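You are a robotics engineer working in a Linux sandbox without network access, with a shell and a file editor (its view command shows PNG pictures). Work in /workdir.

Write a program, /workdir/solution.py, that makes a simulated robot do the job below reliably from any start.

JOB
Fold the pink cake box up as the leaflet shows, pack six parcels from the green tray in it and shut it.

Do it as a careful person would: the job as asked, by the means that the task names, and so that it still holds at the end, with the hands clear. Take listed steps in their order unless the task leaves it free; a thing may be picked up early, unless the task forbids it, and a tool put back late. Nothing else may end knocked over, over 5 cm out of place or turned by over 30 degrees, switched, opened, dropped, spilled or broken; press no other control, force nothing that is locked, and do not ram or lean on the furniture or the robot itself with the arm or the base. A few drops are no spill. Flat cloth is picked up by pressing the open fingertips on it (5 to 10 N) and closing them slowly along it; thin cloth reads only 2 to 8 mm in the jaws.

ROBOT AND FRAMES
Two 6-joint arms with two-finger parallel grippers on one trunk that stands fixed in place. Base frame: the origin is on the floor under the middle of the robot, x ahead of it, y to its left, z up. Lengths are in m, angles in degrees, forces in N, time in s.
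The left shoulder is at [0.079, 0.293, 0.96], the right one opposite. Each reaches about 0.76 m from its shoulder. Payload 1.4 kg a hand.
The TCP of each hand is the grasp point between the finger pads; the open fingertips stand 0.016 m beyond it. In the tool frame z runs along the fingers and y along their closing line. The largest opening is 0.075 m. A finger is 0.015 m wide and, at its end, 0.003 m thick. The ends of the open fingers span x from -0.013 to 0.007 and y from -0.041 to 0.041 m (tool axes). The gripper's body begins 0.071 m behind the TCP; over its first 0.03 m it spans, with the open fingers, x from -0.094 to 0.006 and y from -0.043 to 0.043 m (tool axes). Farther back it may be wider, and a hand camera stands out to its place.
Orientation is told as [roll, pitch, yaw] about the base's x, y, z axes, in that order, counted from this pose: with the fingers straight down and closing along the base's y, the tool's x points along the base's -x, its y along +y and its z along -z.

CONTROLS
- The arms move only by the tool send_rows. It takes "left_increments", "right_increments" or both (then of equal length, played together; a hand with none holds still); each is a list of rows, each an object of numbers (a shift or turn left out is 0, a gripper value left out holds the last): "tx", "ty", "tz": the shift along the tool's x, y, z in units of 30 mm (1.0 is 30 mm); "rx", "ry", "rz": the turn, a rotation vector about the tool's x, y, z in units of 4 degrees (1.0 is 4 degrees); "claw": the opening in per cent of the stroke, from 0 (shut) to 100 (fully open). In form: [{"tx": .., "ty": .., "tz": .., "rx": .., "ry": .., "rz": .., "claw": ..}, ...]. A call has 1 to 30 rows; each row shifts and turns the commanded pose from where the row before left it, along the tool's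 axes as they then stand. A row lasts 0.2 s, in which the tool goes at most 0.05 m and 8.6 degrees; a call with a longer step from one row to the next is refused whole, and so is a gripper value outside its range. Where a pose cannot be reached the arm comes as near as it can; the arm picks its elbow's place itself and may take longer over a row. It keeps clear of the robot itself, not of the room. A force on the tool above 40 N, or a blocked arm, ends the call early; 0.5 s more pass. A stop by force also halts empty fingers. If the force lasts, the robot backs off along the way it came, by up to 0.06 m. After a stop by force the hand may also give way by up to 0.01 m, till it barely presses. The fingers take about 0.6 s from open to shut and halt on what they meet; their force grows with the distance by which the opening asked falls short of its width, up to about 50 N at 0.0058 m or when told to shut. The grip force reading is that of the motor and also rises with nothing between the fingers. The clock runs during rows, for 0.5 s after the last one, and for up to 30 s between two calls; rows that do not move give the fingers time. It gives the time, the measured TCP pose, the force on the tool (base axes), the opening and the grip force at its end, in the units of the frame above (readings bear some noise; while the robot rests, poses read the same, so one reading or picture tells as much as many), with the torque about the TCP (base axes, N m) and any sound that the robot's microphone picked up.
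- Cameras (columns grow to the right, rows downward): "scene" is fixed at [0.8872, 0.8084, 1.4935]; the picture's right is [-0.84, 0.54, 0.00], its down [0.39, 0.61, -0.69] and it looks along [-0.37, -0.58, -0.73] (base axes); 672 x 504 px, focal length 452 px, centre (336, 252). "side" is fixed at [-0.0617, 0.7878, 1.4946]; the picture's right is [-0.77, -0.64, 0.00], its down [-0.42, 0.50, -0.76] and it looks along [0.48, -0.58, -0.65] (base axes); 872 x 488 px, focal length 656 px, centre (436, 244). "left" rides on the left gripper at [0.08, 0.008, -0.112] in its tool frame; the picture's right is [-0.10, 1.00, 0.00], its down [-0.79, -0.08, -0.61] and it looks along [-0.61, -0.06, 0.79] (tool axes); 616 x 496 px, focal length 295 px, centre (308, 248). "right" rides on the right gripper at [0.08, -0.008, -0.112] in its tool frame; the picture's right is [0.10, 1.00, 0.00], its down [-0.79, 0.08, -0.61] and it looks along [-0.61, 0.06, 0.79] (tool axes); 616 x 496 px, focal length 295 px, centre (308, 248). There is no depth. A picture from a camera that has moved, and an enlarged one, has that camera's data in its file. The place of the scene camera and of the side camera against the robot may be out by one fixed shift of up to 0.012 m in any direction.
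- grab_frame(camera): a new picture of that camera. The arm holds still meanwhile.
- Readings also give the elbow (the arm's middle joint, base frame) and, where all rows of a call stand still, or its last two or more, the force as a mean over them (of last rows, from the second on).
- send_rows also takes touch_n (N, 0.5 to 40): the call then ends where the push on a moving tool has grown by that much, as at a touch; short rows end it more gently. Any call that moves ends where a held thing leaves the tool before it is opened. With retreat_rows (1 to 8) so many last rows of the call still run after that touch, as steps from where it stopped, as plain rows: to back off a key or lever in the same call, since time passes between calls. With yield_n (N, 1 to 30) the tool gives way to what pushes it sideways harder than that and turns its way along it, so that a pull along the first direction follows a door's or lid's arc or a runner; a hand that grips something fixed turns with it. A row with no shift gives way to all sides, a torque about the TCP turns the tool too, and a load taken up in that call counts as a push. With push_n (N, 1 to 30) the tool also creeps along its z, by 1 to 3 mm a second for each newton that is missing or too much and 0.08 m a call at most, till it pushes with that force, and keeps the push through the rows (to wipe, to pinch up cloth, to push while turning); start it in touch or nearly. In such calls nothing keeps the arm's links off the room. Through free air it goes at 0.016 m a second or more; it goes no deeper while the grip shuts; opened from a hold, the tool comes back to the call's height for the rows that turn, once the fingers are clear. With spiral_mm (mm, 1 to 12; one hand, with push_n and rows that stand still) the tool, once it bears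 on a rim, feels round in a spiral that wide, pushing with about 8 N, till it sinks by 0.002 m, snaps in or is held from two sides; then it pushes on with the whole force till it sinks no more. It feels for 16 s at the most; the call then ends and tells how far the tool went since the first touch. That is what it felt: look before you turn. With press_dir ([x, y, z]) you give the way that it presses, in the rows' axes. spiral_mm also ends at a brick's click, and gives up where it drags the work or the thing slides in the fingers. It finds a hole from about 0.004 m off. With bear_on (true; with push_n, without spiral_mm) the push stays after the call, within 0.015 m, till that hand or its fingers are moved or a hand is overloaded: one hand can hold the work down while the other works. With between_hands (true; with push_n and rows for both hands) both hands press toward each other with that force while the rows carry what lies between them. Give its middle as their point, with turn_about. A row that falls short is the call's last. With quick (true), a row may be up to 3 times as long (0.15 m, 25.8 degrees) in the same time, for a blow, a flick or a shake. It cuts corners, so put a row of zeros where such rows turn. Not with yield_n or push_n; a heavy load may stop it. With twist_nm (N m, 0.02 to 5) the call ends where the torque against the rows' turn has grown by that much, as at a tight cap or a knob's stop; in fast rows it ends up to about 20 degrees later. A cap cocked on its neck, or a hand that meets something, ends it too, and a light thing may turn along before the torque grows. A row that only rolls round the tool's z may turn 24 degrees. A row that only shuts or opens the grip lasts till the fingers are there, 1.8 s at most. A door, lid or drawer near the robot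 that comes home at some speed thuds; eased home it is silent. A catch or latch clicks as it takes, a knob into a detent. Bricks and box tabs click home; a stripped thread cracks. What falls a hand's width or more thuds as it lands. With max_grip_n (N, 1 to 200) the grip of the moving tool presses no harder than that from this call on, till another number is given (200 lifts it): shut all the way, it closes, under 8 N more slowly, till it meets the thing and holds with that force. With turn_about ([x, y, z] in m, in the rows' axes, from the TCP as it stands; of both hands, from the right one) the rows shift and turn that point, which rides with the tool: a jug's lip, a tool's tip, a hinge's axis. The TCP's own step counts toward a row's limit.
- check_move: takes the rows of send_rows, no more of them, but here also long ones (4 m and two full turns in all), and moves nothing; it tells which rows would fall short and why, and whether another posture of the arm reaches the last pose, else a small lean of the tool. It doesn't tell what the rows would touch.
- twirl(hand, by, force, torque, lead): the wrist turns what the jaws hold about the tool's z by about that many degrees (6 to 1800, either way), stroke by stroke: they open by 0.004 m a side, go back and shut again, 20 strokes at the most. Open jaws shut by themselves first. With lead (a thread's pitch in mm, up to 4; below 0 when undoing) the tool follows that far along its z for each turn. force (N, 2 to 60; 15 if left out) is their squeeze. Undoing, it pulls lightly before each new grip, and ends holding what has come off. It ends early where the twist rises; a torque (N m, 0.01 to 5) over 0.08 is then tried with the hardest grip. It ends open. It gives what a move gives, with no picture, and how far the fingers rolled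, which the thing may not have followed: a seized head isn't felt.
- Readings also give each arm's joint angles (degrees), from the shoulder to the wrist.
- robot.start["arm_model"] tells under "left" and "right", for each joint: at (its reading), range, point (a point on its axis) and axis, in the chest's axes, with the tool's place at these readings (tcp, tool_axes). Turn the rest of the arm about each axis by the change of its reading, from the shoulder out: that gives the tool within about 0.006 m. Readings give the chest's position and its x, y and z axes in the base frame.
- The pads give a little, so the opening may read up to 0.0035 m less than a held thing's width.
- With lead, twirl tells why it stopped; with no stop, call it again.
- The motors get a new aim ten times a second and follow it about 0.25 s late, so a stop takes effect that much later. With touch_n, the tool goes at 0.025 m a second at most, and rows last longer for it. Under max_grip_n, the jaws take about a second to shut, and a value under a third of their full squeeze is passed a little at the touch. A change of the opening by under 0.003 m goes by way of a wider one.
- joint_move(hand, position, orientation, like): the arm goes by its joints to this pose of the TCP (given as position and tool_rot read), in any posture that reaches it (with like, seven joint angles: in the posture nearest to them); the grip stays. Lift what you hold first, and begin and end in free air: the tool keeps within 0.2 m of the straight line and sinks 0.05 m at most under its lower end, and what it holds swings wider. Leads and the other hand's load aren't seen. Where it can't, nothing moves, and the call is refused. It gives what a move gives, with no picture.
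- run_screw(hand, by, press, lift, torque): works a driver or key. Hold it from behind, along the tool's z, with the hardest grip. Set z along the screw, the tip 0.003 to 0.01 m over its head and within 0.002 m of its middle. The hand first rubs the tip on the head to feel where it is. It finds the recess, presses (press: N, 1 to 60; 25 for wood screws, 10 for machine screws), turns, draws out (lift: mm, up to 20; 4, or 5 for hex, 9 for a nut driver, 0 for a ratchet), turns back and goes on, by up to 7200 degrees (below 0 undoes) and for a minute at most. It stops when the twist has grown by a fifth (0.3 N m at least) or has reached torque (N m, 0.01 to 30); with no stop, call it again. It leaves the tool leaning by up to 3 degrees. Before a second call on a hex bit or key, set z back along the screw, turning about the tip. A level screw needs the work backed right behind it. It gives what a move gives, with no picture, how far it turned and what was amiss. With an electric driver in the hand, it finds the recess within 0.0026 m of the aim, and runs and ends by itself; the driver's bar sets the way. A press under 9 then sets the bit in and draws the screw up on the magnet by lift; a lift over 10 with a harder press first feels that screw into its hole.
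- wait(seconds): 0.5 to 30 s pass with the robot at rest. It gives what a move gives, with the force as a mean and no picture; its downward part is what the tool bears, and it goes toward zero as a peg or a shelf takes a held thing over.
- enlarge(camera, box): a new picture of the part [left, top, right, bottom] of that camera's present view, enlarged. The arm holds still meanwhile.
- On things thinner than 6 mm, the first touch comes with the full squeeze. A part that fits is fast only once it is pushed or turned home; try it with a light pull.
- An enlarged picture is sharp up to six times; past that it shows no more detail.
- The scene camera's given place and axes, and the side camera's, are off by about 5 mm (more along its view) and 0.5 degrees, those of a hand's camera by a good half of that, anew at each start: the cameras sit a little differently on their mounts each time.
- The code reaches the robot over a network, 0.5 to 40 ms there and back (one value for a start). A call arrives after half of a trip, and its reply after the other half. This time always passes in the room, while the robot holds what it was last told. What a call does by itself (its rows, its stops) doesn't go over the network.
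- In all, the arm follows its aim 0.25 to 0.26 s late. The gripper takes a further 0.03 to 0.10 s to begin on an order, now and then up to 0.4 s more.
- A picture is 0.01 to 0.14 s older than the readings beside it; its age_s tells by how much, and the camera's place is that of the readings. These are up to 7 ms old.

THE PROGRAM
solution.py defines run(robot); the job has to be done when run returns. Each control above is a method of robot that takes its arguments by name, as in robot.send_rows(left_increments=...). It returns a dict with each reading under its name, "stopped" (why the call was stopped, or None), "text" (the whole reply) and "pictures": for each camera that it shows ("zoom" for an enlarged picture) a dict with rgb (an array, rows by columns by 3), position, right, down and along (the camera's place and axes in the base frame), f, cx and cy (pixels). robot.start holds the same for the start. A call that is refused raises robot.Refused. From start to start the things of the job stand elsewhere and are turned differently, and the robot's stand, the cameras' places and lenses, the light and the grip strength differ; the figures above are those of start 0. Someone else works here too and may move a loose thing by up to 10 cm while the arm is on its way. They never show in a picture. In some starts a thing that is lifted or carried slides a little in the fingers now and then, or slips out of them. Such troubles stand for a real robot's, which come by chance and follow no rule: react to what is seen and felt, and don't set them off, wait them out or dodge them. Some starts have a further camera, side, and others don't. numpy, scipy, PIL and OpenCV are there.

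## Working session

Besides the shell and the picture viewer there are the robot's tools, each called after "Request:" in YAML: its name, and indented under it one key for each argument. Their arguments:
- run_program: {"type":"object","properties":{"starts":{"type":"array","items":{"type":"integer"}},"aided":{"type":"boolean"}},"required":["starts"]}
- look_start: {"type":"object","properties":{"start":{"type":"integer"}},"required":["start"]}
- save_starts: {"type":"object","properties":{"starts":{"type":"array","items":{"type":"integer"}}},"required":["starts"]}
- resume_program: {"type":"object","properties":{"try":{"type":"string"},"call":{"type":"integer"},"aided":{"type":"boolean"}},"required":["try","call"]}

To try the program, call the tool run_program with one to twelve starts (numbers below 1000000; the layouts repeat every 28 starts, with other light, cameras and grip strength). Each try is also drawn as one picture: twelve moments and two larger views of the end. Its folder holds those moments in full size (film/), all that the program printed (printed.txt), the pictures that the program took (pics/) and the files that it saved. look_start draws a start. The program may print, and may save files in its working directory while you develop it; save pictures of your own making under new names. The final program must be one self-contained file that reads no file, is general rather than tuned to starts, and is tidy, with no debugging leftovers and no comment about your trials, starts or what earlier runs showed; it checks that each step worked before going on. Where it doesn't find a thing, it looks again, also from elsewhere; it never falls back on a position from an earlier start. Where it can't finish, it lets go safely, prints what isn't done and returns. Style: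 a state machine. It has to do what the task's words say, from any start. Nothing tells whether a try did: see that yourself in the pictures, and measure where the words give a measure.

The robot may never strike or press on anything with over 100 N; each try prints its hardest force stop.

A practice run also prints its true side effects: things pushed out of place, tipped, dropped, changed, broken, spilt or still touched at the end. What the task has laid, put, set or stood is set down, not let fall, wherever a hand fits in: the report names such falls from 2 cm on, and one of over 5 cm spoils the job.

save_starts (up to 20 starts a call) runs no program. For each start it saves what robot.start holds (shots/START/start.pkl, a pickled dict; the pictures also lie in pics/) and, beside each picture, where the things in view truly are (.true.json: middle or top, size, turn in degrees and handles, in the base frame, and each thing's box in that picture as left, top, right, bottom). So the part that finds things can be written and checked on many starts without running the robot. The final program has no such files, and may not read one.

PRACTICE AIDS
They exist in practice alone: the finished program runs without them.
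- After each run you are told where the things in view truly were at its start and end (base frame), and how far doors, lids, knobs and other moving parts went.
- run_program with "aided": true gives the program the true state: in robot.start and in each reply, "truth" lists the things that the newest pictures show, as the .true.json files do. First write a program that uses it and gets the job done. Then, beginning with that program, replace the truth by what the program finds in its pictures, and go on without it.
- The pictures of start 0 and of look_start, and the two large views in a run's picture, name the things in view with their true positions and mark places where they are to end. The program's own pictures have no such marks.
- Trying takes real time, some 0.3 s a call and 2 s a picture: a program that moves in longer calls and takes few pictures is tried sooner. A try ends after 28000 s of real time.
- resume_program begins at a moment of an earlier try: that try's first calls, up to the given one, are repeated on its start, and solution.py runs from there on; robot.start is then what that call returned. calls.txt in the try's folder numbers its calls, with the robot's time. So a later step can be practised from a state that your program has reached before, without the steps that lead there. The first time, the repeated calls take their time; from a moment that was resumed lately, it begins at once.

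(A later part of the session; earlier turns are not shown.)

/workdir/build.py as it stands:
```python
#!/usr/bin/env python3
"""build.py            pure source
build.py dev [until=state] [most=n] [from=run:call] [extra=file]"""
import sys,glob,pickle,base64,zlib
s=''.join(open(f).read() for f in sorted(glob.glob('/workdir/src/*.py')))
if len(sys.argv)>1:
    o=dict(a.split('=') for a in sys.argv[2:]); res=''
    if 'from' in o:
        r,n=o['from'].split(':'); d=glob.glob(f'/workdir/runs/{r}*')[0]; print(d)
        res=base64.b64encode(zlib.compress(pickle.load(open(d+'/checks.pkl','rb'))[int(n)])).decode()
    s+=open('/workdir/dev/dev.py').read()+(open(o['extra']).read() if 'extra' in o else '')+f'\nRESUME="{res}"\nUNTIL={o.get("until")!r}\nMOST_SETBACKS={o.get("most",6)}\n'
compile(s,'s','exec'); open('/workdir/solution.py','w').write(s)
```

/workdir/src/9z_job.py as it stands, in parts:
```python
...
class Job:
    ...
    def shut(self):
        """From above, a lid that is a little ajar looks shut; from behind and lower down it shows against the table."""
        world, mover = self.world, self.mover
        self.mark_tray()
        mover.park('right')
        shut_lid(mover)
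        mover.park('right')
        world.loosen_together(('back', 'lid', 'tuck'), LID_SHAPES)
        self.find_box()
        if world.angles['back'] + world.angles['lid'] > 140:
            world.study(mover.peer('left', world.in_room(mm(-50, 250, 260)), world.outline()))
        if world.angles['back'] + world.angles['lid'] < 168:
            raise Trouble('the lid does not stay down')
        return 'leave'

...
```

View /tmp/a.png

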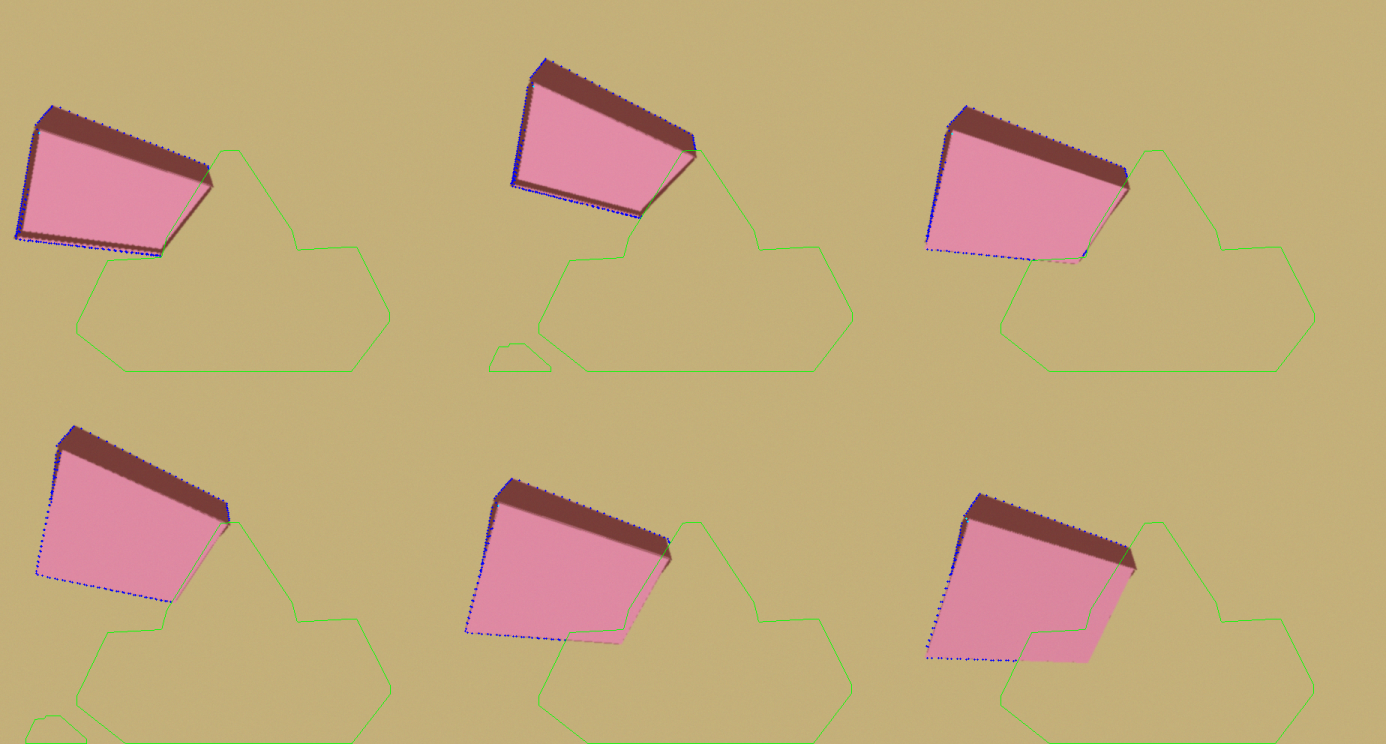

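```bash
cd /workdir; for k in 172 175 181 186 194; do echo == $k; cat runs/079_start$k/printed.txt; grep -n -i "left the tool\|force" runs/079_start$k/calls.txt | cut -c1-170 | tail -8; done; head -5 runs/079_start172/calls.txt | cut -c1-200
```

```text
== 172
Trying to fold the side walls: the near wall is lower than it seemed
Trying to pack the parcels: a parcel was missed or slipped
Trying to pack the parcels: the right hand was stopped on its way (stopped in row 3 (right hand): the held thing left the tool; the commanded pose is now the measured one)
== 175
Trying to pack the parcels: a parcel was missed or slipped
Trying to pack the parcels: a parcel was missed or slipped
== 181
Trying to fold the lid's flaps: the box has moved
Trying to pack the parcels: a parcel is not where it was
Trying to pack the parcels: a parcel is not where it was
Trying to pack the parcels: a parcel was missed or slipped
== 186
Trying to pack the parcels: a parcel was missed or slipped
== 194
Trying to fold the lid's flaps: the box is not where it was
Trying to pack the parcels: a parcel was missed or slipped
1 2.1 s send_rows
2 3.9 s send_rows
3 5.0 s wait
4 5.0 s grab_frame
5 7.3 s send_rows
```

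```bash
cd /workdir; cat src/9_parcels.py
```

```text
# ---------------------------------------------------------------- the parcels
PADS = mm(0, 0, 9)
SPOTS = [mm(x, y, 0) for y in (41, -30) for x in (52, -52, 0)]
RELAY = mm(0, -150, 0)
PITCHES = -24, -12, 0, 12, 24, 36, 42, 46, 50
# How a hand has a parcel: its pitch, how far off the parcel's middle, whether the jaws span its length,
# and by how much more they are opened to take it.
Hold = namedtuple('Hold', 'hand pitch shift lengthwise leeway', defaults=(0, 0, False, 0.022))
Parcel = namedtuple('Parcel', 'place yaw')


def parcel_block(parcel):
    return parcel.place, about(UP, parcel.yaw), PARCEL / 2


def overlaps(place, parcel):
    return (np.abs((place - parcel.place) @ about(UP, parcel.yaw))[:2] < 0.8 * PARCEL[:2] - [0.006, 0]).all()


def over(pose, height):
    """A pose above another; a hand that reaches far out at a slant is drawn back as it rises."""
    lean = pose[1][:, 2] * [1, 1, 0]
    return pose[0] + height * (UP - 0.5 * lean * (np.linalg.norm(lean) > 0.62)), pose[1]


def handiest_hold(world, parcel, hold, leeway):
    """The cost and the pose of the best way to have a parcel so, with the jaws open by a leeway; or None.

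    The elbow has to stay bent, for a nearly straight arm does not follow. So far parcels need the utmost pitch,
    at which the grip is higher up, and the camera is let nearer to the table than elsewhere.
    """
    arm, yaw, utmost, motions = world.arms[hold.hand], parcel.yaw + 90 * hold.lengthwise, hold.pitch > 46, []
    for heading, roll in product((yaw, yaw + 180), np.array([0, 10, -10, 20, -20]) / (1 + hold.lengthwise) / (1 + utmost)):
        tool = about(UP, heading) @ about([1, 0, 0], roll) @ about([0, 1, 0], -hold.pitch) @ FINGERS_DOWN
        lift = 0.0015 + 0.0035 * utmost + 0.35 * jaws_for(hold, hold.leeway) * abs(ray(roll)[1])
        pose = parcel.place + np.r_[-hold.shift * ray(heading), lift] - tool @ PADS, tool
        motions.append((0.6 * abs(roll) * (1 + hold.lengthwise), [pose[0] + 0.0055 * utmost * UP, over(pose, 0.07)[0]], [tool] * 2, pose))
    while motions and (motion := handiest(world, hold.hand, motions, jaws_for(hold, leeway), 0.004, other=[])):
        slack = arm.reach(np.array(motion[1]), np.array(motion[2]))[1].min()
        if slack > 15 or arm.solve(*motion[3], margin=np.array([2, 2, 30, 2, 2, 2])) is not None:
            return motion[0] + max(15 - slack, 0) + 0.1 * abs(hold.pitch), motion[3]
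        motions = [other for other in motions if other is not motion]
    return None


def jaws_for(hold, leeway):
    return min(PARCEL[0 if hold.lengthwise else 1] + leeway, STROKE)


def plan_put(world, goal, hold, pivot=24):
    """The cost and the pose with which a held parcel is best set down, pivoting a little in the jaws; or None."""
    puts = [(put[0] + 0.5 * abs(change), put[1]) for change in range(-pivot, pivot + 1, 12)
            if (put := handiest_hold(world, goal, hold._replace(pitch=hold.pitch + change), 0.008))]
    return min(puts, key=lambda put: put[0], default=None)


def plan_hold(world, hand, parcel, goal_for, pivot):
    """The hold with which a hand can best take a parcel to its goal, or None."""
    for manner in ((0, False, 0.022), (0.018, False, 0.022), (0, False, 0.012),
                   *((shift, True, 0.012) for shift in (0, 0.009, 0.015, 0.02))):
        holds = [(take[0] + put[0], hold) for pitch in PITCHES for hold in [Hold(hand, pitch, *manner)]
                 if (take := handiest_hold(world, parcel, hold, hold.leeway)) and (put := plan_put(world, goal_for(hold), hold, pivot))]
        if holds:
            return min(holds, key=lambda option: option[0])[1]
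    return None


def parcel_near(view, place, within):
    """The parcel that a picture shows nearest to a place, or None."""
    found = [Parcel(np.r_[at[:2], place[2]], yaw) for at, yaw, _ in find_parcels(view, place, within)]
    return min((parcel for parcel in found if np.linalg.norm(parcel.place - place) < within),
               key=lambda parcel: np.linalg.norm(parcel.place - place), default=None)


def take_parcel(mover, parcel, hold):
    """Look at a parcel from above it, grip it and lift it. Returns the hold, which may be farther off the middle than planned."""
    world, hand, jaws = mover.world, hold.hand, jaws_for(hold, hold.leeway)
    pose, holds = handiest_hold(world, parcel, hold, hold.leeway)[1], [hold._replace(shift=hold.shift + more) for more in (0, 0.005, 0.01)]
    for _ in range(3):
        mover.travel(hand, over(pose, 0.055), jaws)
        mover.rest()
        above, parcel = pose, parcel_near(mover.view(hand), parcel.place, 0.045)
        takes = [(hold, take[1]) for hold in holds if parcel and (take := handiest_hold(world, parcel, hold, hold.leeway - 0.006))]
        if not takes:
            raise Trouble('a parcel is not where it was')
        hold, pose = takes[0]
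        if np.less(pose_gap(above, pose), (0.012, 15)).all():
            break
    else:
        raise Trouble('a parcel is not seen alike twice')
    mover.line(hand, [over(pose, 0.033)])
    mover.settle(hand, over(pose, 0.03), 0.0015, 2)
    mover.follow(hand, [over(pose, height) for height in (0.018, 0.008, 0, 0)])
    lift_parcel(mover, hand, pose)
    return hold


def lift_parcel(mover, hand, pose):
    mover.grip(hand, 0., max_grip_n=20)
    if not has_parcel(mover, hand) or mover.follow(hand, [over(pose, height) for height in (0.005, 0.02, 0.04, 0.065)], carrying=True):
        raise Trouble('a parcel was missed or slipped')


def has_parcel(mover, hand):
    return mover.arms[hand].opening > 0.012 and mover.squeeze(hand) > 4


def put_parcel(mover, goal, hold):
    put = plan_put(mover.world, goal, hold)
    if put is None:
        raise Trouble('there is no room to set the parcel down')
    mover.travel(hold.hand, over(put[1], 0.065))
    pose, = mover.confirm(hold.hand, put[1])
    lower_parcel(mover, hold.hand, pose, 0.0105)
    mover.follow(hold.hand, [over(pose, height) for height in (0.005, 0.02, 0.04, 0.065)])


def lower_parcel(mover, hand, pose, leeway):
    if not has_parcel(mover, hand) or mover.follow(hand, [over(pose, height) for height in (0.05, 0.035, 0.028, 0.028)], carrying=True):
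        raise Trouble('a parcel slipped')
    mover.settle(hand, over(pose, 0.028), 0.0015, 2)
    if not has_parcel(mover, hand):
        raise Trouble('a parcel slipped')
    mover.follow(hand, [over(pose, height) for height in (0.017, 0.008, 0.001, -0.002, -0.002)], carrying=True)
    mover.grip(hand, mover.arms[hand].opening + leeway, max_grip_n=200)


def stray_grips(place, axes, k):
    """The motions in which jaws can take a parcel by its top, across one of its axes."""
    for side, pitch, depth, shift in product((1, -1), range(-45, 46, 15), (0.012, 0.004), (0, 0.007, -0.007)):
        across = side * axes[:, k]
        down = about(across, pitch) @ unit(across * across[2] - UP)
        tool, top = np.column_stack([cross(across, down), across, down]), 1 / np.abs(down @ axes / (PARCEL / 2)).max()
        pose = place + tool @ ([shift, 0, min(depth - top, 0)] - PADS), tool
        cost = 0.15 * abs(pitch) - 12 * abs(down @ axes[:, 2]) + 1000 * (abs(shift) - depth)
        yield cost, [pose[0], backed(pose, 0.05)[0], over(pose, 0.065)[0]], [tool] * 3


def stray_puts(place, axes, grip, spot):
    """The motions in which a parcel that is gripped so comes down nearly enough on its broad face to settle on it."""
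    for lean, tool in stances(spread=(0, 20, 35, 50)):
        change = tool @ grip[1].T
        upward = np.abs((change @ axes)[2])
        pose = np.r_[spot[:2], TABLE + 0.004 + upward @ PARCEL / 2] + change @ (grip[0] - place), tool
        if upward[2] > 0.55:
            yield 0.1 * lean - 40 * upward[2], [pose[0], backed(pose, 0.05)[0], over(pose, 0.08)[0]], [tool] * 3


def plan_righting(world, hand, place, axes, spot):
    """For a parcel that leans or stands: the jaws' opening, where they grip it and where they let it go; or None."""
    for leeway, k in product((0.026, 0.013), (1, 2, 0)):
        jaws = min(PARCEL[k] + leeway, STROKE)
        if abs(axes[2, k]) < 0.7 and (take := handiest(world, hand, stray_grips(place, axes, k), jaws, 0.004, other=[])):
            grip = take[1][0], take[2][0]
            if put := handiest(world, hand, stray_puts(place, axes, grip, spot), PARCEL[k] + 0.02, other=[]):
                return jaws, grip, (put[1][0], put[2][0])
    return None


def right_parcel(mover, hand, jaws, take, put):
    mover.travel(hand, backed(take, 0.05), jaws)
    mover.settle(hand, backed(take, 0.036), 0.0015, 2)
    mover.follow(hand, [backed(take, distance) for distance in (0.024, 0.012, 0, 0)])
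    lift_parcel(mover, hand, take)
    mover.travel(hand, over(put, 0.08))
    lower_parcel(mover, hand, put, 0.02)
    mover.follow(hand, [backed(put, distance) for distance in (0.005, 0.015, 0.03, 0.05)])
```

```bash
cd /workdir; sed -i "s/world.angles\['lid'\] < 168:/world.angles['lid'] < 172:/" src/9z_job.py; ./build.py; diff solution.py bak/solution_079.py; timeout 400 python3 dev/dry.py 1 23; cp solution.py bak/solution_080.py; cp -r src bak/src_080
```

```text
2732d2731
<         """From above, a lid that is a little ajar looks shut; from behind and lower down it shows against the table."""
2740,2742c2739
<         if world.angles['back'] + world.angles['lid'] > 140:
<             world.study(mover.peer('left', world.in_room(mm(-50, 250, 260)), world.outline()))
<         if world.angles['back'] + world.angles['lid'] < 172:
---
>         if world.angles['back'] + world.angles['lid'] < 168:
1: [455 170 -12] [389 205 -12] [389 205 -12] r12 l0 r12 l0 r12 l0 r12 l0 r12 l0 r12 l0 | done t=995 calls 527 pics 116 cpu 31
23: [550 255  36] [440 256  36] [453 251 -15] r24 l0 r24 l0 r50L l0 r24 l0 r24 l0 r46L l0 | done t=1025 calls 537 pics 118 cpu 27
```

Request:
run_program:
  starts: [197,199,202,205,207,208,210,211,212,213,215,216]
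  aided: false

```text
start 197: the program ran to its end; ended at 1514 s after 874 calls; force stops 0; side effects: none; picture: runs/081_start197/film.png
truly, at the start (base frame, m): pink cake box middle [0.459, 0.176, 0.721], turned -11.0 degrees; parcel middle [0.403, -0.224, 0.733], turned -142.0 degrees; pink cake box inside top [0.46, 0.177, 0.723], turned -11.0 degrees; parcel middle [0.36, -0.158, 0.733], turned -151.0 degrees; parcel middle [0.524, -0.238, 0.733], turned -145.0 degrees; parcel middle [0.439, -0.107, 0.733], turned -144.0 degrees; parcel middle [0.445, -0.289, 0.733], turned -150.0 degrees; parcel middle [0.481, -0.172, 0.733], turned -149.0 degrees; pink cake box left front ear middle [0.321, 0.089, 0.721], turned to -0.0 degrees (shut 90.0, open 0.0); green tray middle [0.442, -0.198, 0.726], turned -147.0 degrees; pink cake box inner wall middle [0.427, 0.012, 0.721], turned to -0.0 degrees (shut 90.0, open 0.0); pink cake box wall top middle [0.432, 0.039, 0.721], turned to -0.0 degrees (shut 90.0, open 0.0); pink cake box front wall middle [0.437, 0.066, 0.721], turned to -0.0 degrees (shut 90.0, open 0.0); pink cake box left side middle [0.343, 0.199, 0.721], turned to 0.0 degrees (shut 90.0, open 0.0); pink cake box right front ear middle [0.554, 0.042, 0.721], turned to -0.0 degrees (shut 90.0, open 0.0); pink cake box left back ear middle [0.365, 0.308, 0.721], turned to 0.0 degrees (shut 90.0, open 0.0)
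truly, at the end (base frame, m): pink cake box middle [0.412, 0.213, 0.721], turned -12.0 degrees; parcel middle [0.475, 0.241, 0.732], turned -103.0 degrees; pink cake box inside top [0.412, 0.215, 0.723], turned -12.0 degrees; parcel middle [0.372, 0.265, 0.732], turned -102.0 degrees; parcel middle [0.42, 0.252, 0.732], turned -103.0 degrees; parcel middle [0.357, 0.195, 0.732], turned 78.0 degrees; pink cake box left back ear middle [0.364, 0.309, 0.746], turned to 89.4 degrees (shut 90.0, open 0.0); pink cake box left lid wing middle [0.327, 0.237, 0.749], turned to 94.9 degrees (shut 90.0, open 0.0); pink cake box left side middle [0.319, 0.234, 0.746], turned to 89.6 degrees (shut 90.0, open 0.0); pink cake box back wall middle [0.431, 0.299, 0.746], turned to 87.6 degrees (shut 90.0, open 0.0); pink cake box lid middle [0.413, 0.22, 0.768], turned to 94.3 degrees (shut 90.0, open 0.0); pink cake box right back ear middle [0.495, 0.28, 0.746], turned to 89.4 degrees (shut 90.0, open 0.0); pink cake box left front ear middle [0.33, 0.146, 0.746], turned to 89.6 degrees (shut 90.0, open 0.0); green tray middle [0.442, -0.198, 0.726], turned -147.0 degrees; pink cake box wall top middle [0.394, 0.132, 0.771], turned to 86.2 degrees (shut 90.0, open 0.0); pink cake box lid flap middle [0.396, 0.14, 0.745], turned to 85.4 degrees (shut 90.0, open 0.0)
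truly, parts that move: pink cake box left front ear turns from 90 (shut) to 0 (open) degrees: -0 at the start, -24.4 to 156 on the way, 89.6 at the end; pink cake box inner wall turns from 90 (shut) to 0 (open) degrees: -0 at the start, -0 to 109.9 on the way, 92.9 at the end; pink cake box wall top turns from 90 (shut) to 0 (open) degrees: -0 at the start, -0.4 to 98.6 on the way, 86.2 at the end; pink cake box front wall turns from 90 (shut) to 0 (open) degrees: -0 at the start, -1.2 to 90.6 on the way, 89.4 at the end; pink cake box left side turns from 90 (shut) to 0 (open) degrees: 0 at the start, 0 to 146.7 on the way, 89.6 at the end; pink cake box right front ear turns from 90 (shut) to 0 (open) degrees: -0 at the start, -31.2 to 156 on the way, 89.6 at the end; pink cake box left back ear turns from 90 (shut) to 0 (open) degrees: 0 at the start, -24.7 to 155.6 on the way, 89.4 at the end; pink cake box back wall turns from 90 (shut) to 0 (open) degrees: -0 at the start, -0.5 to 90.5 on the way, 87.6 at the end
Trying to pack the parcels: the right hand was stopped on its way (stopped in row 3 (right hand): the held thing left the tool; the commanded pose is now the measured one)

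start 199: the program ran to its end; ended at 1221 s after 719 calls; force stops 1, the hardest at 40 N; side effects: none; picture: runs/081_start199/film.png
truly, at the start (base frame, m): pink cake box middle [0.398, 0.195, 0.721], turned 12.0 degrees; parcel middle [0.353, -0.242, 0.733], turned 111.0 degrees; pink cake box inside top [0.397, 0.197, 0.723], turned 12.0 degrees; parcel middle [0.501, -0.192, 0.733], turned 112.0 degrees; parcel middle [0.471, -0.103, 0.733], turned 105.0 degrees; parcel middle [0.427, -0.217, 0.733], turned 107.0 degrees; parcel middle [0.323, -0.153, 0.733], turned 106.0 degrees; parcel middle [0.397, -0.128, 0.733], turned 114.0 degrees; green tray middle [0.412, -0.172, 0.726], turned 109.0 degrees; pink cake box left front ear middle [0.304, 0.06, 0.721], turned to -0.0 degrees (shut 90.0, open 0.0); pink cake box left side middle [0.281, 0.17, 0.721], turned to 0.0 degrees (shut 90.0, open 0.0); pink cake box front wall middle [0.421, 0.086, 0.721], turned to -0.0 degrees (shut 90.0, open 0.0); pink cake box wall top middle [0.426, 0.059, 0.721], turned to -0.0 degrees (shut 90.0, open 0.0); pink cake box inner wall middle [0.432, 0.032, 0.721], turned to -0.0 degrees (shut 90.0, open 0.0); pink cake box left back ear middle [0.258, 0.279, 0.721], turned to 0.0 degrees (shut 90.0, open 0.0); pink cake box back wall middle [0.374, 0.304, 0.721], turned to -0.0 degrees (shut 90.0, open 0.0)
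truly, at the end (base frame, m): pink cake box middle [0.418, 0.225, 0.721], turned -9.0 degrees; parcel middle [0.478, 0.263, 0.732], turned 81.0 degrees; pink cake box inside top [0.419, 0.226, 0.723], turned -9.0 degrees; parcel middle [0.374, 0.273, 0.732], turned 81.0 degrees; parcel middle [0.423, 0.266, 0.732], turned 81.0 degrees; parcel middle [0.465, 0.19, 0.732], turned 81.0 degrees; parcel middle [0.362, 0.206, 0.732], turned 81.0 degrees; parcel middle [0.415, 0.196, 0.732], turned 81.0 degrees; pink cake box left back ear middle [0.365, 0.318, 0.746], turned to 89.4 degrees (shut 90.0, open 0.0); pink cake box back wall middle [0.432, 0.311, 0.746], turned to 87.6 degrees (shut 90.0, open 0.0); pink cake box left lid wing middle [0.331, 0.243, 0.749], turned to 92.1 degrees (shut 90.0, open 0.0); pink cake box left side middle [0.325, 0.239, 0.746], turned to 89.6 degrees (shut 90.0, open 0.0); pink cake box lid middle [0.419, 0.232, 0.768], turned to 94.3 degrees (shut 90.0, open 0.0); pink cake box right back ear middle [0.498, 0.296, 0.746], turned to 89.6 degrees (shut 90.0, open 0.0); pink cake box left front ear middle [0.341, 0.152, 0.746], turned to 89.6 degrees (shut 90.0, open 0.0); pink cake box wall top middle [0.405, 0.142, 0.771], turned to 83.6 degrees (shut 90.0, open 0.0)
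truly, parts that move: pink cake box left front ear turns from 90 (shut) to 0 (open) degrees: -0 at the start, -27.1 to 156.1 on the way, 89.6 at the end; pink cake box left side turns from 90 (shut) to 0 (open) degrees: 0 at the start, 0 to 147.6 on the way, 89.6 at the end; pink cake box front wall turns from 90 (shut) to 0 (open) degrees: -0 at the start, -2.3 to 90.6 on the way, 89.4 at the end; pink cake box wall top turns from 90 (shut) to 0 (open) degrees: -0 at the start, -0.3 to 97.5 on the way, 83.6 at the end; pink cake box inner wall turns from 90 (shut) to 0 (open) degrees: -0 at the start, -0 to 109.1 on the way, 95.5 at the end; pink cake box left back ear turns from 90 (shut) to 0 (open) degrees: 0 at the start, -27.5 to 155.8 on the way, 89.4 at the end; pink cake box back wall turns from 90 (shut) to 0 (open) degrees: -0 at the start, -0.2 to 90.5 on the way, 87.6 at the end; pink cake box right front ear turns from 90 (shut) to 0 (open) degrees: -0 at the start, -27.8 to 154.8 on the way, 89.6 at the end

start 202: the program ran to its end; ended at 1336 s after 796 calls; force stops 1, the hardest at 40 N; side effects: none; picture: runs/081_start202/film.png
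truly, at the start (base frame, m): pink cake box middle [0.482, 0.17, 0.721], turned -11.0 degrees; parcel middle [0.381, -0.371, 0.733], turned -24.0 degrees; pink cake box inside top [0.483, 0.172, 0.723], turned -11.0 degrees; parcel middle [0.434, -0.224, 0.733], turned -23.0 degrees; parcel middle [0.407, -0.298, 0.733], turned -15.0 degrees; parcel middle [0.345, -0.193, 0.733], turned -18.0 degrees; parcel middle [0.292, -0.34, 0.733], turned -17.0 degrees; parcel middle [0.319, -0.266, 0.733], turned -22.0 degrees; pink cake box left front ear middle [0.344, 0.083, 0.721], turned to -0.0 degrees (shut 90.0, open 0.0); green tray middle [0.363, -0.282, 0.726], turned -20.0 degrees; pink cake box wall top middle [0.455, 0.034, 0.721], turned to -0.0 degrees (shut 90.0, open 0.0); pink cake box inner wall middle [0.45, 0.007, 0.721], turned to -0.0 degrees (shut 90.0, open 0.0); pink cake box front wall middle [0.461, 0.061, 0.721], turned to -0.0 degrees (shut 90.0, open 0.0); pink cake box left side middle [0.365, 0.193, 0.721], turned to 0.0 degrees (shut 90.0, open 0.0); pink cake box right front ear middle [0.577, 0.037, 0.721], turned to -0.0 degrees (shut 90.0, open 0.0); pink cake box left back ear middle [0.387, 0.302, 0.721], turned to 0.0 degrees (shut 90.0, open 0.0)
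truly, at the end (base frame, m): pink cake box middle [0.4, 0.222, 0.721], turned -9.0 degrees; parcel middle [0.457, 0.254, 0.732], turned 81.0 degrees; pink cake box inside top [0.401, 0.223, 0.723], turned -9.0 degrees; parcel middle [0.357, 0.271, 0.732], turned 81.0 degrees; parcel middle [0.407, 0.261, 0.732], turned 81.0 degrees; parcel middle [0.448, 0.183, 0.732], turned -99.0 degrees; parcel middle [0.346, 0.201, 0.732], turned -99.0 degrees; parcel middle [0.396, 0.191, 0.732], turned -99.0 degrees; pink cake box left back ear middle [0.347, 0.314, 0.746], turned to 89.4 degrees (shut 90.0, open 0.0); pink cake box back wall middle [0.414, 0.308, 0.746], turned to 87.9 degrees (shut 90.0, open 0.0); pink cake box left lid wing middle [0.313, 0.239, 0.748], turned to 91.5 degrees (shut 90.0, open 0.0); green tray middle [0.363, -0.282, 0.726], turned -20.0 degrees; pink cake box left side middle [0.307, 0.236, 0.746], turned to 89.6 degrees (shut 90.0, open 0.0); pink cake box lid middle [0.401, 0.228, 0.767], turned to 94.4 degrees (shut 90.0, open 0.0); pink cake box right back ear middle [0.479, 0.294, 0.746], turned to 90.0 degrees (shut 90.0, open 0.0); pink cake box left front ear middle [0.323, 0.149, 0.746], turned to 89.6 degrees (shut 90.0, open 0.0)
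truly, parts that move: pink cake box left front ear turns from 90 (shut) to 0 (open) degrees: -0 at the start, -22.4 to 155.6 on the way, 89.6 at the end; pink cake box wall top turns from 90 (shut) to 0 (open) degrees: -0 at the start, -0.3 to 98.5 on the way, 87.6 at the end; pink cake box inner wall turns from 90 (shut) to 0 (open) degrees: -0 at the start, -0.5 to 108.9 on the way, 91.6 at the end; pink cake box front wall turns from 90 (shut) to 0 (open) degrees: -0 at the start, -1.1 to 90.6 on the way, 89.4 at the end; pink cake box left side turns from 90 (shut) to 0 (open) degrees: 0 at the start, 0 to 146 on the way, 89.6 at the end; pink cake box right front ear turns from 90 (shut) to 0 (open) degrees: -0 at the start, -28.6 to 156.2 on the way, 89.6 at the end; pink cake box left back ear turns from 90 (shut) to 0 (open) degrees: 0 at the start, -22.7 to 155.5 on the way, 89.4 at the end; pink cake box back wall turns from 90 (shut) to 0 (open) degrees: -0 at the start, -0.4 to 90.5 on the way, 87.9 at the end

start 205: the program ran to its end; ended at 1427 s after 836 calls; force stops 0; side effects: none; picture: runs/081_start205/film.png
truly, at the start (base frame, m): pink cake box middle [0.481, 0.121, 0.721], turned 20.0 degrees; parcel middle [0.572, -0.372, 0.733], turned 170.0 degrees; pink cake box inside top [0.48, 0.122, 0.723], turned 20.0 degrees; parcel middle [0.588, -0.296, 0.733], turned 166.0 degrees; parcel middle [0.604, -0.22, 0.733], turned 171.0 degrees; parcel middle [0.496, -0.276, 0.733], turned 173.0 degrees; parcel middle [0.512, -0.2, 0.733], turned 164.0 degrees; parcel middle [0.48, -0.353, 0.733], turned 165.0 degrees; pink cake box left side middle [0.369, 0.08, 0.721], turned to 0.0 degrees (shut 90.0, open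 0.0); pink cake box left back ear middle [0.331, 0.184, 0.721], turned to 0.0 degrees (shut 90.0, open 0.0); pink cake box left front ear middle [0.408, -0.026, 0.721], turned to -0.0 degrees (shut 90.0, open 0.0); pink cake box left lid wing middle [0.303, 0.291, 0.721], turned to 0.0 degrees (shut 90.0, open 0.0); pink cake box back wall middle [0.443, 0.225, 0.721], turned to -0.0 degrees (shut 90.0, open 0.0); pink cake box front wall middle [0.519, 0.016, 0.721], turned to -0.0 degrees (shut 90.0, open 0.0); pink cake box wall top middle [0.529, -0.01, 0.721], turned to -0.0 degrees (shut 90.0, open 0.0); pink cake box inner wall middle [0.538, -0.036, 0.721], turned to -0.0 degrees (shut 90.0, open 0.0)
truly, at the end (base frame, m): pink cake box middle [0.407, 0.215, 0.721], turned -6.0 degrees; parcel middle [0.464, 0.251, 0.732], turned -96.0 degrees; pink cake box inside top [0.407, 0.217, 0.723], turned -6.0 degrees; parcel middle [0.361, 0.26, 0.732], turned -96.0 degrees; parcel middle [0.413, 0.257, 0.732], turned -97.0 degrees; parcel middle [0.456, 0.182, 0.732], turned 84.0 degrees; parcel middle [0.352, 0.193, 0.732], turned 84.0 degrees; parcel middle [0.406, 0.185, 0.732], turned 84.0 degrees; pink cake box left back ear middle [0.349, 0.305, 0.746], turned to 89.4 degrees (shut 90.0, open 0.0); pink cake box back wall middle [0.416, 0.302, 0.746], turned to 87.6 degrees (shut 90.0, open 0.0); pink cake box left lid wing middle [0.319, 0.229, 0.749], turned to 95.2 degrees (shut 90.0, open 0.0); pink cake box left side middle [0.313, 0.225, 0.746], turned to 89.6 degrees (shut 90.0, open 0.0); pink cake box lid middle [0.408, 0.222, 0.768], turned to 94.5 degrees (shut 90.0, open 0.0); pink cake box left front ear middle [0.333, 0.139, 0.746], turned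 to 89.6 degrees (shut 90.0, open 0.0); pink cake box wall top middle [0.398, 0.132, 0.771], turned to 83.3 degrees (shut 90.0, open 0.0); pink cake box right lid wing middle [0.496, 0.211, 0.748], turned to 92.5 degrees (shut 90.0, open 0.0)
truly, parts that move: pink cake box left side turns from 90 (shut) to 0 (open) degrees: 0 at the start, 0 to 146.4 on the way, 89.6 at the end; pink cake box left back ear turns from 90 (shut) to 0 (open) degrees: 0 at the start, -23.7 to 156 on the way, 89.4 at the end; pink cake box left front ear turns from 90 (shut) to 0 (open) degrees: -0 at the start, -23.3 to 156.2 on the way, 89.6 at the end; pink cake box left lid wing turns from 90 (shut) to 0 (open) degrees: 0 at the start, 0 to 160.9 on the way, 95.2 at the end; pink cake box back wall turns from 90 (shut) to 0 (open) degrees: -0 at the start, -0.4 to 90.5 on the way, 87.6 at the end; pink cake box front wall turns from 90 (shut) to 0 (open) degrees: -0 at the start, -1.2 to 90.6 on the way, 89.5 at the end; pink cake box wall top turns from 90 (shut) to 0 (open) degrees: -0 at the start, -0.3 to 98.6 on the way, 83.3 at the end; pink cake box inner wall turns from 90 (shut) to 0 (open) degrees: -0 at the start, -0 to 110.2 on the way, 95.8 at the end
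Trying to pack the parcels: the left hand was stopped on its way (stopped in row 3 (left hand): the held thing left the tool; the commanded pose is now the measured one)

start 207: the program ran to its end; ended at 1426 s after 825 calls; force stops 2, the hardest at 40 N; side effects: none; picture: runs/081_start207/film.png
truly, at the start (base frame, m): pink cake box middle [0.465, 0.177, 0.721], turned 7.0 degrees; parcel middle [0.49, -0.144, 0.733], turned -178.0 degrees; pink cake box inside top [0.465, 0.179, 0.723], turned 7.0 degrees; parcel middle [0.396, -0.142, 0.733], turned 175.0 degrees; parcel middle [0.487, -0.3, 0.733], turned -179.0 degrees; parcel middle [0.395, -0.22, 0.733], turned -176.0 degrees; parcel middle [0.393, -0.298, 0.733], turned 176.0 degrees; parcel middle [0.489, -0.222, 0.733], turned 177.0 degrees; pink cake box left side middle [0.346, 0.163, 0.721], turned to 0.0 degrees (shut 90.0, open 0.0); pink cake box left front ear middle [0.36, 0.051, 0.721], turned to -0.0 degrees (shut 90.0, open 0.0); pink cake box front wall middle [0.478, 0.066, 0.721], turned to -0.0 degrees (shut 90.0, open 0.0); pink cake box left back ear middle [0.334, 0.273, 0.721], turned to 0.0 degrees (shut 90.0, open 0.0); pink cake box wall top middle [0.481, 0.039, 0.721], turned to -0.0 degrees (shut 90.0, open 0.0); pink cake box inner wall middle [0.484, 0.011, 0.721], turned to -0.0 degrees (shut 90.0, open 0.0); pink cake box back wall middle [0.452, 0.287, 0.721], turned to -0.0 degrees (shut 90.0, open 0.0); green tray middle [0.442, -0.221, 0.726], turned 179.0 degrees
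truly, at the end (base frame, m): pink cake box middle [0.421, 0.226, 0.721], turned -11.0 degrees; parcel middle [0.48, 0.254, 0.732], turned -101.0 degrees; pink cake box inside top [0.422, 0.228, 0.723], turned -11.0 degrees; parcel middle [0.378, 0.277, 0.732], turned -101.0 degrees; parcel middle [0.43, 0.267, 0.732], turned -100.0 degrees; parcel middle [0.467, 0.188, 0.732], turned 79.0 degrees; parcel middle [0.365, 0.208, 0.732], turned 79.0 degrees; parcel middle [0.416, 0.197, 0.732], turned 79.0 degrees; pink cake box left back ear middle [0.372, 0.321, 0.746], turned to 89.7 degrees (shut 90.0, open 0.0); pink cake box left lid wing middle [0.335, 0.248, 0.749], turned to 94.5 degrees (shut 90.0, open 0.0); pink cake box left side middle [0.328, 0.245, 0.746], turned to 89.5 degrees (shut 90.0, open 0.0); pink cake box back wall middle [0.439, 0.312, 0.746], turned to 87.6 degrees (shut 90.0, open 0.0); pink cake box lid middle [0.423, 0.233, 0.768], turned to 94.2 degrees (shut 90.0, open 0.0); pink cake box right back ear middle [0.504, 0.295, 0.746], turned to 89.8 degrees (shut 90.0, open 0.0); pink cake box left front ear middle [0.341, 0.157, 0.746], turned to 89.6 degrees (shut 90.0, open 0.0); green tray middle [0.442, -0.221, 0.726], turned 179.0 degrees
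truly, parts that move: pink cake box left side turns from 90 (shut) to 0 (open) degrees: 0 at the start, 0 to 144.4 on the way, 89.5 at the end; pink cake box left front ear turns from 90 (shut) to 0 (open) degrees: -0 at the start, -18.3 to 156.1 on the way, 89.6 at the end; pink cake box front wall turns from 90 (shut) to 0 (open) degrees: -0 at the start, -1.4 to 90.7 on the way, 89.5 at the end; pink cake box left back ear turns from 90 (shut) to 0 (open) degrees: 0 at the start, -18.6 to 155.7 on the way, 89.7 at the end; pink cake box wall top turns from 90 (shut) to 0 (open) degrees: -0 at the start, -0.3 to 98.6 on the way, 81.4 at the end; pink cake box inner wall turns from 90 (shut) to 0 (open) degrees: -0 at the start, -0 to 108.6 on the way, 97.7 at the end; pink cake box back wall turns from 90 (shut) to 0 (open) degrees: -0 at the start, -0.3 to 90.5 on the way, 87.6 at the end; pink cake box lid turns from 90 (shut) to 0 (open) degrees: 0 at the start, -0.1 to 94.2 on the way, 94.2 at the end
Trying to pack the parcels: a parcel was missed or slipped

start 208: the program ran to its end; ended at 1805 s after 970 calls; force stops 1, the hardest at 40 N; side effects: none; picture: runs/081_start208/film.png
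truly, at the start (base frame, m): pink cake box middle [0.479, 0.197, 0.721], turned 22.0 degrees; parcel middle [0.505, -0.123, 0.733], turned -45.0 degrees; pink cake box inside top [0.479, 0.199, 0.723], turned 22.0 degrees; parcel middle [0.391, -0.23, 0.733], turned -44.0 degrees; parcel middle [0.455, -0.299, 0.733], turned -51.0 degrees; parcel middle [0.448, -0.177, 0.733], turned -49.0 degrees; parcel middle [0.569, -0.192, 0.733], turned -50.0 degrees; parcel middle [0.512, -0.245, 0.733], turned -42.0 degrees; green tray middle [0.48, -0.211, 0.726], turned -47.0 degrees; pink cake box left side middle [0.369, 0.154, 0.721], turned to 0.0 degrees (shut 90.0, open 0.0); pink cake box left front ear middle [0.41, 0.049, 0.721], turned to -0.0 degrees (shut 90.0, open 0.0); pink cake box left back ear middle [0.328, 0.257, 0.721], turned to 0.0 degrees (shut 90.0, open 0.0); pink cake box front wall middle [0.52, 0.094, 0.721], turned to -0.0 degrees (shut 90.0, open 0.0); pink cake box left lid wing middle [0.297, 0.362, 0.721], turned to 0.0 degrees (shut 90.0, open 0.0); pink cake box wall top middle [0.531, 0.068, 0.721], turned to -0.0 degrees (shut 90.0, open 0.0); pink cake box back wall middle [0.439, 0.301, 0.721], turned to -0.0 degrees (shut 90.0, open 0.0)
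truly, at the end (base frame, m): pink cake box middle [0.425, 0.226, 0.721], turned -26.0 degrees; parcel middle [0.456, 0.16, 0.732], turned -116.0 degrees; pink cake box inside top [0.425, 0.228, 0.723], turned -26.0 degrees; parcel middle [0.443, 0.261, 0.732], turned -116.0 degrees; parcel middle [0.36, 0.208, 0.732], turned -116.0 degrees; parcel middle [0.415, 0.203, 0.732], turned -116.0 degrees; parcel middle [0.49, 0.215, 0.732], turned 64.0 degrees; parcel middle [0.381, 0.268, 0.732], turned 64.0 degrees; pink cake box left lid wing middle [0.407, 0.39, 0.829], turned to 95.2 degrees (shut 90.0, open 0.0); pink cake box lid flap middle [0.499, 0.376, 0.913], turned to 59.3 degrees (shut 90.0, open 0.0); pink cake box left back ear middle [0.4, 0.327, 0.746], turned to 97.9 degrees (shut 90.0, open 0.0); pink cake box lid middle [0.494, 0.366, 0.82], turned to 46.9 degrees (shut 90.0, open 0.0); pink cake box left side middle [0.34, 0.268, 0.746], turned to 89.8 degrees (shut 90.0, open 0.0); pink cake box back wall middle [0.473, 0.324, 0.732], turned to 25.1 degrees (shut 90.0, open 0.0); pink cake box left front ear middle [0.329, 0.18, 0.746], turned to 89.6 degrees (shut 90.0, open 0.0); pink cake box right lid wing middle [0.566, 0.311, 0.829], turned to 92.7 degrees (shut 90.0, open 0.0)
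truly, parts that move: pink cake box left side turns from 90 (shut) to 0 (open) degrees: 0 at the start, 0 to 147.3 on the way, 89.8 at the end; pink cake box left front ear turns from 90 (shut) to 0 (open) degrees: -0 at the start, -26.1 to 156 on the way, 89.6 at the end; pink cake box left back ear turns from 90 (shut) to 0 (open) degrees: 0 at the start, -26.5 to 155.2 on the way, 97.9 at the end; pink cake box front wall turns from 90 (shut) to 0 (open) degrees: -0 at the start, -2.1 to 90.7 on the way, 89.4 at the end; pink cake box left lid wing turns from 90 (shut) to 0 (open) degrees: 0 at the start, 0 to 159.5 on the way, 95.2 at the end; pink cake box wall top turns from 90 (shut) to 0 (open) degrees: -0 at the start, -0.3 to 98.6 on the way, 84.1 at the end; pink cake box back wall turns from 90 (shut) to 0 (open) degrees: -0 at the start, -1.2 to 26.2 on the way, 25.1 at the end; pink cake box lid turns from 90 (shut) to 0 (open) degrees: -0 at the start, -0.1 to 85.5 on the way, 46.9 at the end
Trying to fold the lid's flaps: the box is not where it was
Trying to fold the back wall: the back wall does not stay up
Trying to fold the back wall: the back wall does not stay up
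Trying to shut the lid: a wing is caught
Trying to shut the lid: a wing is caught
Trying to shut the lid: a wing is caught
Trying to shut the lid: a wing is caught
Trying to shut the lid: a wing is caught
Trying to shut the lid: a wing is caught
Trying to shut the lid: a wing is caught
Trying to shut the lid: a wing is caught
Trying to shut the lid: a wing is caught
Not done: shut the lid

start 210: the program ran to its end; ended at 1362 s after 816 calls; force stops 0; side effects: none; picture: runs/081_start210/film.png
truly, at the start (base frame, m): pink cake box middle [0.518, 0.198, 0.721], turned 15.0 degrees; parcel middle [0.466, -0.211, 0.733], turned 103.0 degrees; pink cake box inside top [0.517, 0.2, 0.723], turned 15.0 degrees; parcel middle [0.391, -0.231, 0.733], turned 107.0 degrees; parcel middle [0.541, -0.19, 0.733], turned 108.0 degrees; parcel middle [0.441, -0.12, 0.733], turned 110.0 degrees; parcel middle [0.366, -0.141, 0.733], turned 102.0 degrees; parcel middle [0.516, -0.099, 0.733], turned 101.0 degrees; green tray middle [0.454, -0.165, 0.726], turned 105.0 degrees; pink cake box left side middle [0.402, 0.168, 0.721], turned to 0.0 degrees (shut 90.0, open 0.0); pink cake box left front ear middle [0.432, 0.059, 0.721], turned to -0.0 degrees (shut 90.0, open 0.0); pink cake box left back ear middle [0.374, 0.275, 0.721], turned to 0.0 degrees (shut 90.0, open 0.0); pink cake box front wall middle [0.546, 0.091, 0.721], turned to -0.0 degrees (shut 90.0, open 0.0); pink cake box wall top middle [0.553, 0.064, 0.721], turned to -0.0 degrees (shut 90.0, open 0.0); pink cake box inner wall middle [0.561, 0.037, 0.721], turned to -0.0 degrees (shut 90.0, open 0.0); pink cake box back wall middle [0.489, 0.306, 0.721], turned to -0.0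 degrees (shut 90.0, open 0.0)
truly, at the end (base frame, m): pink cake box middle [0.423, 0.217, 0.721], turned -11.0 degrees; parcel middle [0.483, 0.246, 0.732], turned 79.0 degrees; pink cake box inside top [0.423, 0.219, 0.723], turned -11.0 degrees; parcel middle [0.381, 0.268, 0.732], turned 79.0 degrees; parcel middle [0.432, 0.258, 0.732], turned 79.0 degrees; parcel middle [0.467, 0.18, 0.732], turned -102.0 degrees; parcel middle [0.366, 0.199, 0.732], turned 79.0 degrees; parcel middle [0.419, 0.19, 0.732], turned 78.0 degrees; pink cake box left back ear middle [0.373, 0.312, 0.746], turned to 89.7 degrees (shut 90.0, open 0.0); pink cake box back wall middle [0.439, 0.303, 0.746], turned to 87.6 degrees (shut 90.0, open 0.0); pink cake box left lid wing middle [0.334, 0.239, 0.749], turned to 87.8 degrees (shut 90.0, open 0.0); pink cake box left side middle [0.33, 0.235, 0.746], turned to 89.5 degrees (shut 90.0, open 0.0); pink cake box lid middle [0.424, 0.224, 0.768], turned to 94.2 degrees (shut 90.0, open 0.0); pink cake box right back ear middle [0.505, 0.286, 0.746], turned to 89.7 degrees (shut 90.0, open 0.0); pink cake box left front ear middle [0.342, 0.148, 0.746], turned to 89.6 degrees (shut 90.0, open 0.0); pink cake box wall top middle [0.407, 0.135, 0.771], turned to 80.2 degrees (shut 90.0, open 0.0)
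truly, parts that move: pink cake box left side turns from 90 (shut) to 0 (open) degrees: 0 at the start, 0 to 143 on the way, 89.5 at the end; pink cake box left front ear turns from 90 (shut) to 0 (open) degrees: -0 at the start, -14.5 to 156.3 on the way, 89.6 at the end; pink cake box left back ear turns from 90 (shut) to 0 (open) degrees: 0 at the start, -14.8 to 155.4 on the way, 89.7 at the end; pink cake box front wall turns from 90 (shut) to 0 (open) degrees: -0 at the start, -1.4 to 90.7 on the way, 89.5 at the end; pink cake box wall top turns from 90 (shut) to 0 (open) degrees: -0 at the start, -0.2 to 98.5 on the way, 80.2 at the end; pink cake box inner wall turns from 90 (shut) to 0 (open) degrees: -0 at the start, -0.4 to 110.4 on the way, 98.9 at the end; pink cake box back wall turns from 90 (shut) to 0 (open) degrees: -0 at the start, -0.3 to 90.5 on the way, 87.6 at the end; pink cake box left lid wing turns from 90 (shut) to 0 (open) degrees: 0 at the start, 0 to 146.5 on the way, 87.8 at the end

start 211: the program ran to its end; ended at 1563 s after 927 calls; force stops 1, the hardest at 40 N; side effects: none; picture: runs/081_start211/film.png
truly, at the start (base frame, m): pink cake box middle [0.492, 0.197, 0.721], turned 3.0 degrees; parcel middle [0.506, -0.201, 0.733], turned 122.0 degrees; pink cake box inside top [0.492, 0.199, 0.723], turned 3.0 degrees; parcel middle [0.324, -0.194, 0.733], turned 116.0 degrees; parcel middle [0.393, -0.156, 0.733], turned 124.0 degrees; parcel middle [0.461, -0.119, 0.733], turned 115.0 degrees; parcel middle [0.438, -0.239, 0.733], turned 117.0 degrees; parcel middle [0.369, -0.276, 0.733], turned 121.0 degrees; green tray middle [0.415, -0.198, 0.726], turned 119.0 degrees; pink cake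 box left front ear middle [0.379, 0.079, 0.721], turned to -0.0 degrees (shut 90.0, open 0.0); pink cake box left side middle [0.373, 0.191, 0.721], turned to 0.0 degrees (shut 90.0, open 0.0); pink cake box front wall middle [0.498, 0.086, 0.721], turned to -0.0 degrees (shut 90.0, open 0.0); pink cake box wall top middle [0.5, 0.058, 0.721], turned to -0.0 degrees (shut 90.0, open 0.0); pink cake box inner wall middle [0.501, 0.031, 0.721], turned to -0.0 degrees (shut 90.0, open 0.0); pink cake box left back ear middle [0.368, 0.302, 0.721], turned to 0.0 degrees (shut 90.0, open 0.0); pink cake box back wall middle [0.486, 0.308, 0.721], turned to -0.0 degrees (shut 90.0, open 0.0)
truly, at the end (base frame, m): pink cake box middle [0.399, 0.223, 0.721], turned -7.0 degrees; parcel middle [0.454, 0.257, 0.732], turned 83.0 degrees; pink cake box inside top [0.399, 0.224, 0.723], turned -7.0 degrees; parcel middle [0.352, 0.27, 0.732], turned -97.0 degrees; parcel middle [0.403, 0.265, 0.732], turned -97.0 degrees; parcel middle [0.448, 0.187, 0.732], turned 83.0 degrees; parcel middle [0.344, 0.2, 0.732], turned 83.0 degrees; parcel middle [0.397, 0.194, 0.732], turned 83.0 degrees; pink cake box left back ear middle [0.343, 0.314, 0.746], turned to 89.4 degrees (shut 90.0, open 0.0); pink cake box back wall middle [0.41, 0.309, 0.746], turned to 87.6 degrees (shut 90.0, open 0.0); pink cake box left lid wing middle [0.311, 0.238, 0.748], turned to 92.8 degrees (shut 90.0, open 0.0); pink cake box left side middle [0.305, 0.234, 0.746], turned to 89.6 degrees (shut 90.0, open 0.0); pink cake box lid middle [0.4, 0.229, 0.767], turned to 94.7 degrees (shut 90.0, open 0.0); pink cake box right back ear middle [0.476, 0.297, 0.746], turned to 89.7 degrees (shut 90.0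, open 0.0); green tray middle [0.415, -0.198, 0.726], turned 119.0 degrees; pink cake box left front ear middle [0.324, 0.148, 0.746], turned to 89.6 degrees (shut 90.0, open 0.0)
truly, parts that move: pink cake box left front ear turns from 90 (shut) to 0 (open) degrees: -0 at the start, -28 to 155.8 on the way, 89.6 at the end; pink cake box left side turns from 90 (shut) to 0 (open) degrees: 0 at the start, 0 to 148.3 on the way, 89.6 at the end; pink cake box front wall turns from 90 (shut) to 0 (open) degrees: -0 at the start, -1.3 to 90.5 on the way, 89.4 at the end; pink cake box wall top turns from 90 (shut) to 0 (open) degrees: -0 at the start, -0.2 to 98.4 on the way, 84.9 at the end; pink cake box inner wall turns from 90 (shut) to 0 (open) degrees: -0 at the start, -1.5 to 110.5 on the way, 94.2 at the end; pink cake box left back ear turns from 90 (shut) to 0 (open) degrees: 0 at the start, -28.5 to 155.2 on the way, 89.4 at the end; pink cake box back wall turns from 90 (shut) to 0 (open) degrees: -0 at the start, -0.3 to 90.5 on the way, 87.6 at the end; pink cake box lid turns from 90 (shut) to 0 (open) degrees: 0 at the start, 0 to 94.7 on the way, 94.7 at the end
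Trying to fold the front wall: the front does not stay up
Trying to fold the lid's flaps: the box is not where it was

start 212: the program ran to its end; ended at 1400 s after 830 calls; force stops 2, the hardest at 40 N; side effects: none; picture: runs/081_start212/film.png
truly, at the start (base frame, m): pink cake box middle [0.401, 0.187, 0.721], turned -23.0 degrees; parcel middle [0.551, -0.236, 0.733], turned -137.0 degrees; pink cake box inside top [0.402, 0.188, 0.723], turned -23.0 degrees; parcel middle [0.449, -0.118, 0.733], turned -136.0 degrees; parcel middle [0.428, -0.239, 0.733], turned -134.0 degrees; parcel middle [0.5, -0.177, 0.733], turned -141.0 degrees; parcel middle [0.377, -0.18, 0.733], turned -143.0 degrees; parcel middle [0.479, -0.298, 0.733], turned -142.0 degrees; green tray middle [0.464, -0.208, 0.726], turned -139.0 degrees; pink cake box left front ear middle [0.248, 0.129, 0.721], turned to -0.0 degrees (shut 90.0, open 0.0); pink cake box inner wall middle [0.337, 0.033, 0.721], turned to -0.0 degrees (shut 90.0, open 0.0); pink cake box wall top middle [0.348, 0.059, 0.721], turned to -0.0 degrees (shut 90.0, open 0.0); pink cake box front wall middle [0.358, 0.084, 0.721], turned to -0.0 degrees (shut 90.0, open 0.0); pink cake box left side middle [0.292, 0.233, 0.721], turned to 0.0 degrees (shut 90.0, open 0.0); pink cake box right front ear middle [0.468, 0.037, 0.721], turned to -0.0 degrees (shut 90.0, open 0.0); pink cake box right side middle [0.511, 0.141, 0.721], turned to 0.0 degrees (shut 90.0, open 0.0)
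truly, at the end (base frame, m): pink cake box middle [0.4, 0.22, 0.721], turned -13.0 degrees; parcel middle [0.461, 0.247, 0.732], turned -102.0 degrees; pink cake box inside top [0.4, 0.222, 0.723], turned -13.0 degrees; parcel middle [0.358, 0.271, 0.732], turned -103.0 degrees; parcel middle [0.41, 0.262, 0.732], turned -103.0 degrees; parcel middle [0.445, 0.178, 0.732], turned 78.0 degrees; parcel middle [0.343, 0.204, 0.732], turned 77.0 degrees; parcel middle [0.394, 0.193, 0.732], turned 77.0 degrees; pink cake box left back ear middle [0.352, 0.316, 0.746], turned to 90.1 degrees (shut 90.0, open 0.0); pink cake box left lid wing middle [0.314, 0.244, 0.748], turned to 94.7 degrees (shut 90.0, open 0.0); pink cake box back wall middle [0.419, 0.306, 0.746], turned to 87.9 degrees (shut 90.0, open 0.0); pink cake box left side middle [0.307, 0.241, 0.746], turned to 89.6 degrees (shut 90.0, open 0.0); pink cake box lid middle [0.401, 0.227, 0.767], turned to 94.4 degrees (shut 90.0, open 0.0); pink cake box right back ear middle [0.484, 0.287, 0.746], turned to 89.9 degrees (shut 90.0, open 0.0); pink cake box left front ear middle [0.318, 0.153, 0.746], turned to 89.6 degrees (shut 90.0, open 0.0); pink cake box wall top middle [0.381, 0.139, 0.771], turned to 85.4 degrees (shut 90.0, open 0.0)
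truly, parts that move: pink cake box left front ear turns from 90 (shut) to 0 (open) degrees: -0 at the start, -25.6 to 155.7 on the way, 89.6 at the end; pink cake box inner wall turns from 90 (shut) to 0 (open) degrees: -0 at the start, -0.4 to 108.3 on the way, 93.8 at the end; pink cake box wall top turns from 90 (shut) to 0 (open) degrees: -0 at the start, -0.3 to 98.4 on the way, 85.4 at the end; pink cake box front wall turns from 90 (shut) to 0 (open) degrees: -0 at the start, -1.1 to 90.6 on the way, 89.4 at the end; pink cake box left side turns from 90 (shut) to 0 (open) degrees: 0 at the start, 0 to 147.1 on the way, 89.6 at the end; pink cake box right front ear turns from 90 (shut) to 0 (open) degrees: -0 at the start, -45.4 to 155.6 on the way, 89.6 at the end; pink cake box right side turns from 90 (shut) to 0 (open) degrees: 0 at the start, 0 to 153.3 on the way, 89.6 at the end; pink cake box back wall turns from 90 (shut) to 0 (open) degrees: -0 at the start, -0.2 to 90.5 on the way, 87.9 at the end

start 213: the program ran to its end; ended at 1287 s after 741 calls; force stops 0; side effects: none; picture: runs/081_start213/film.png
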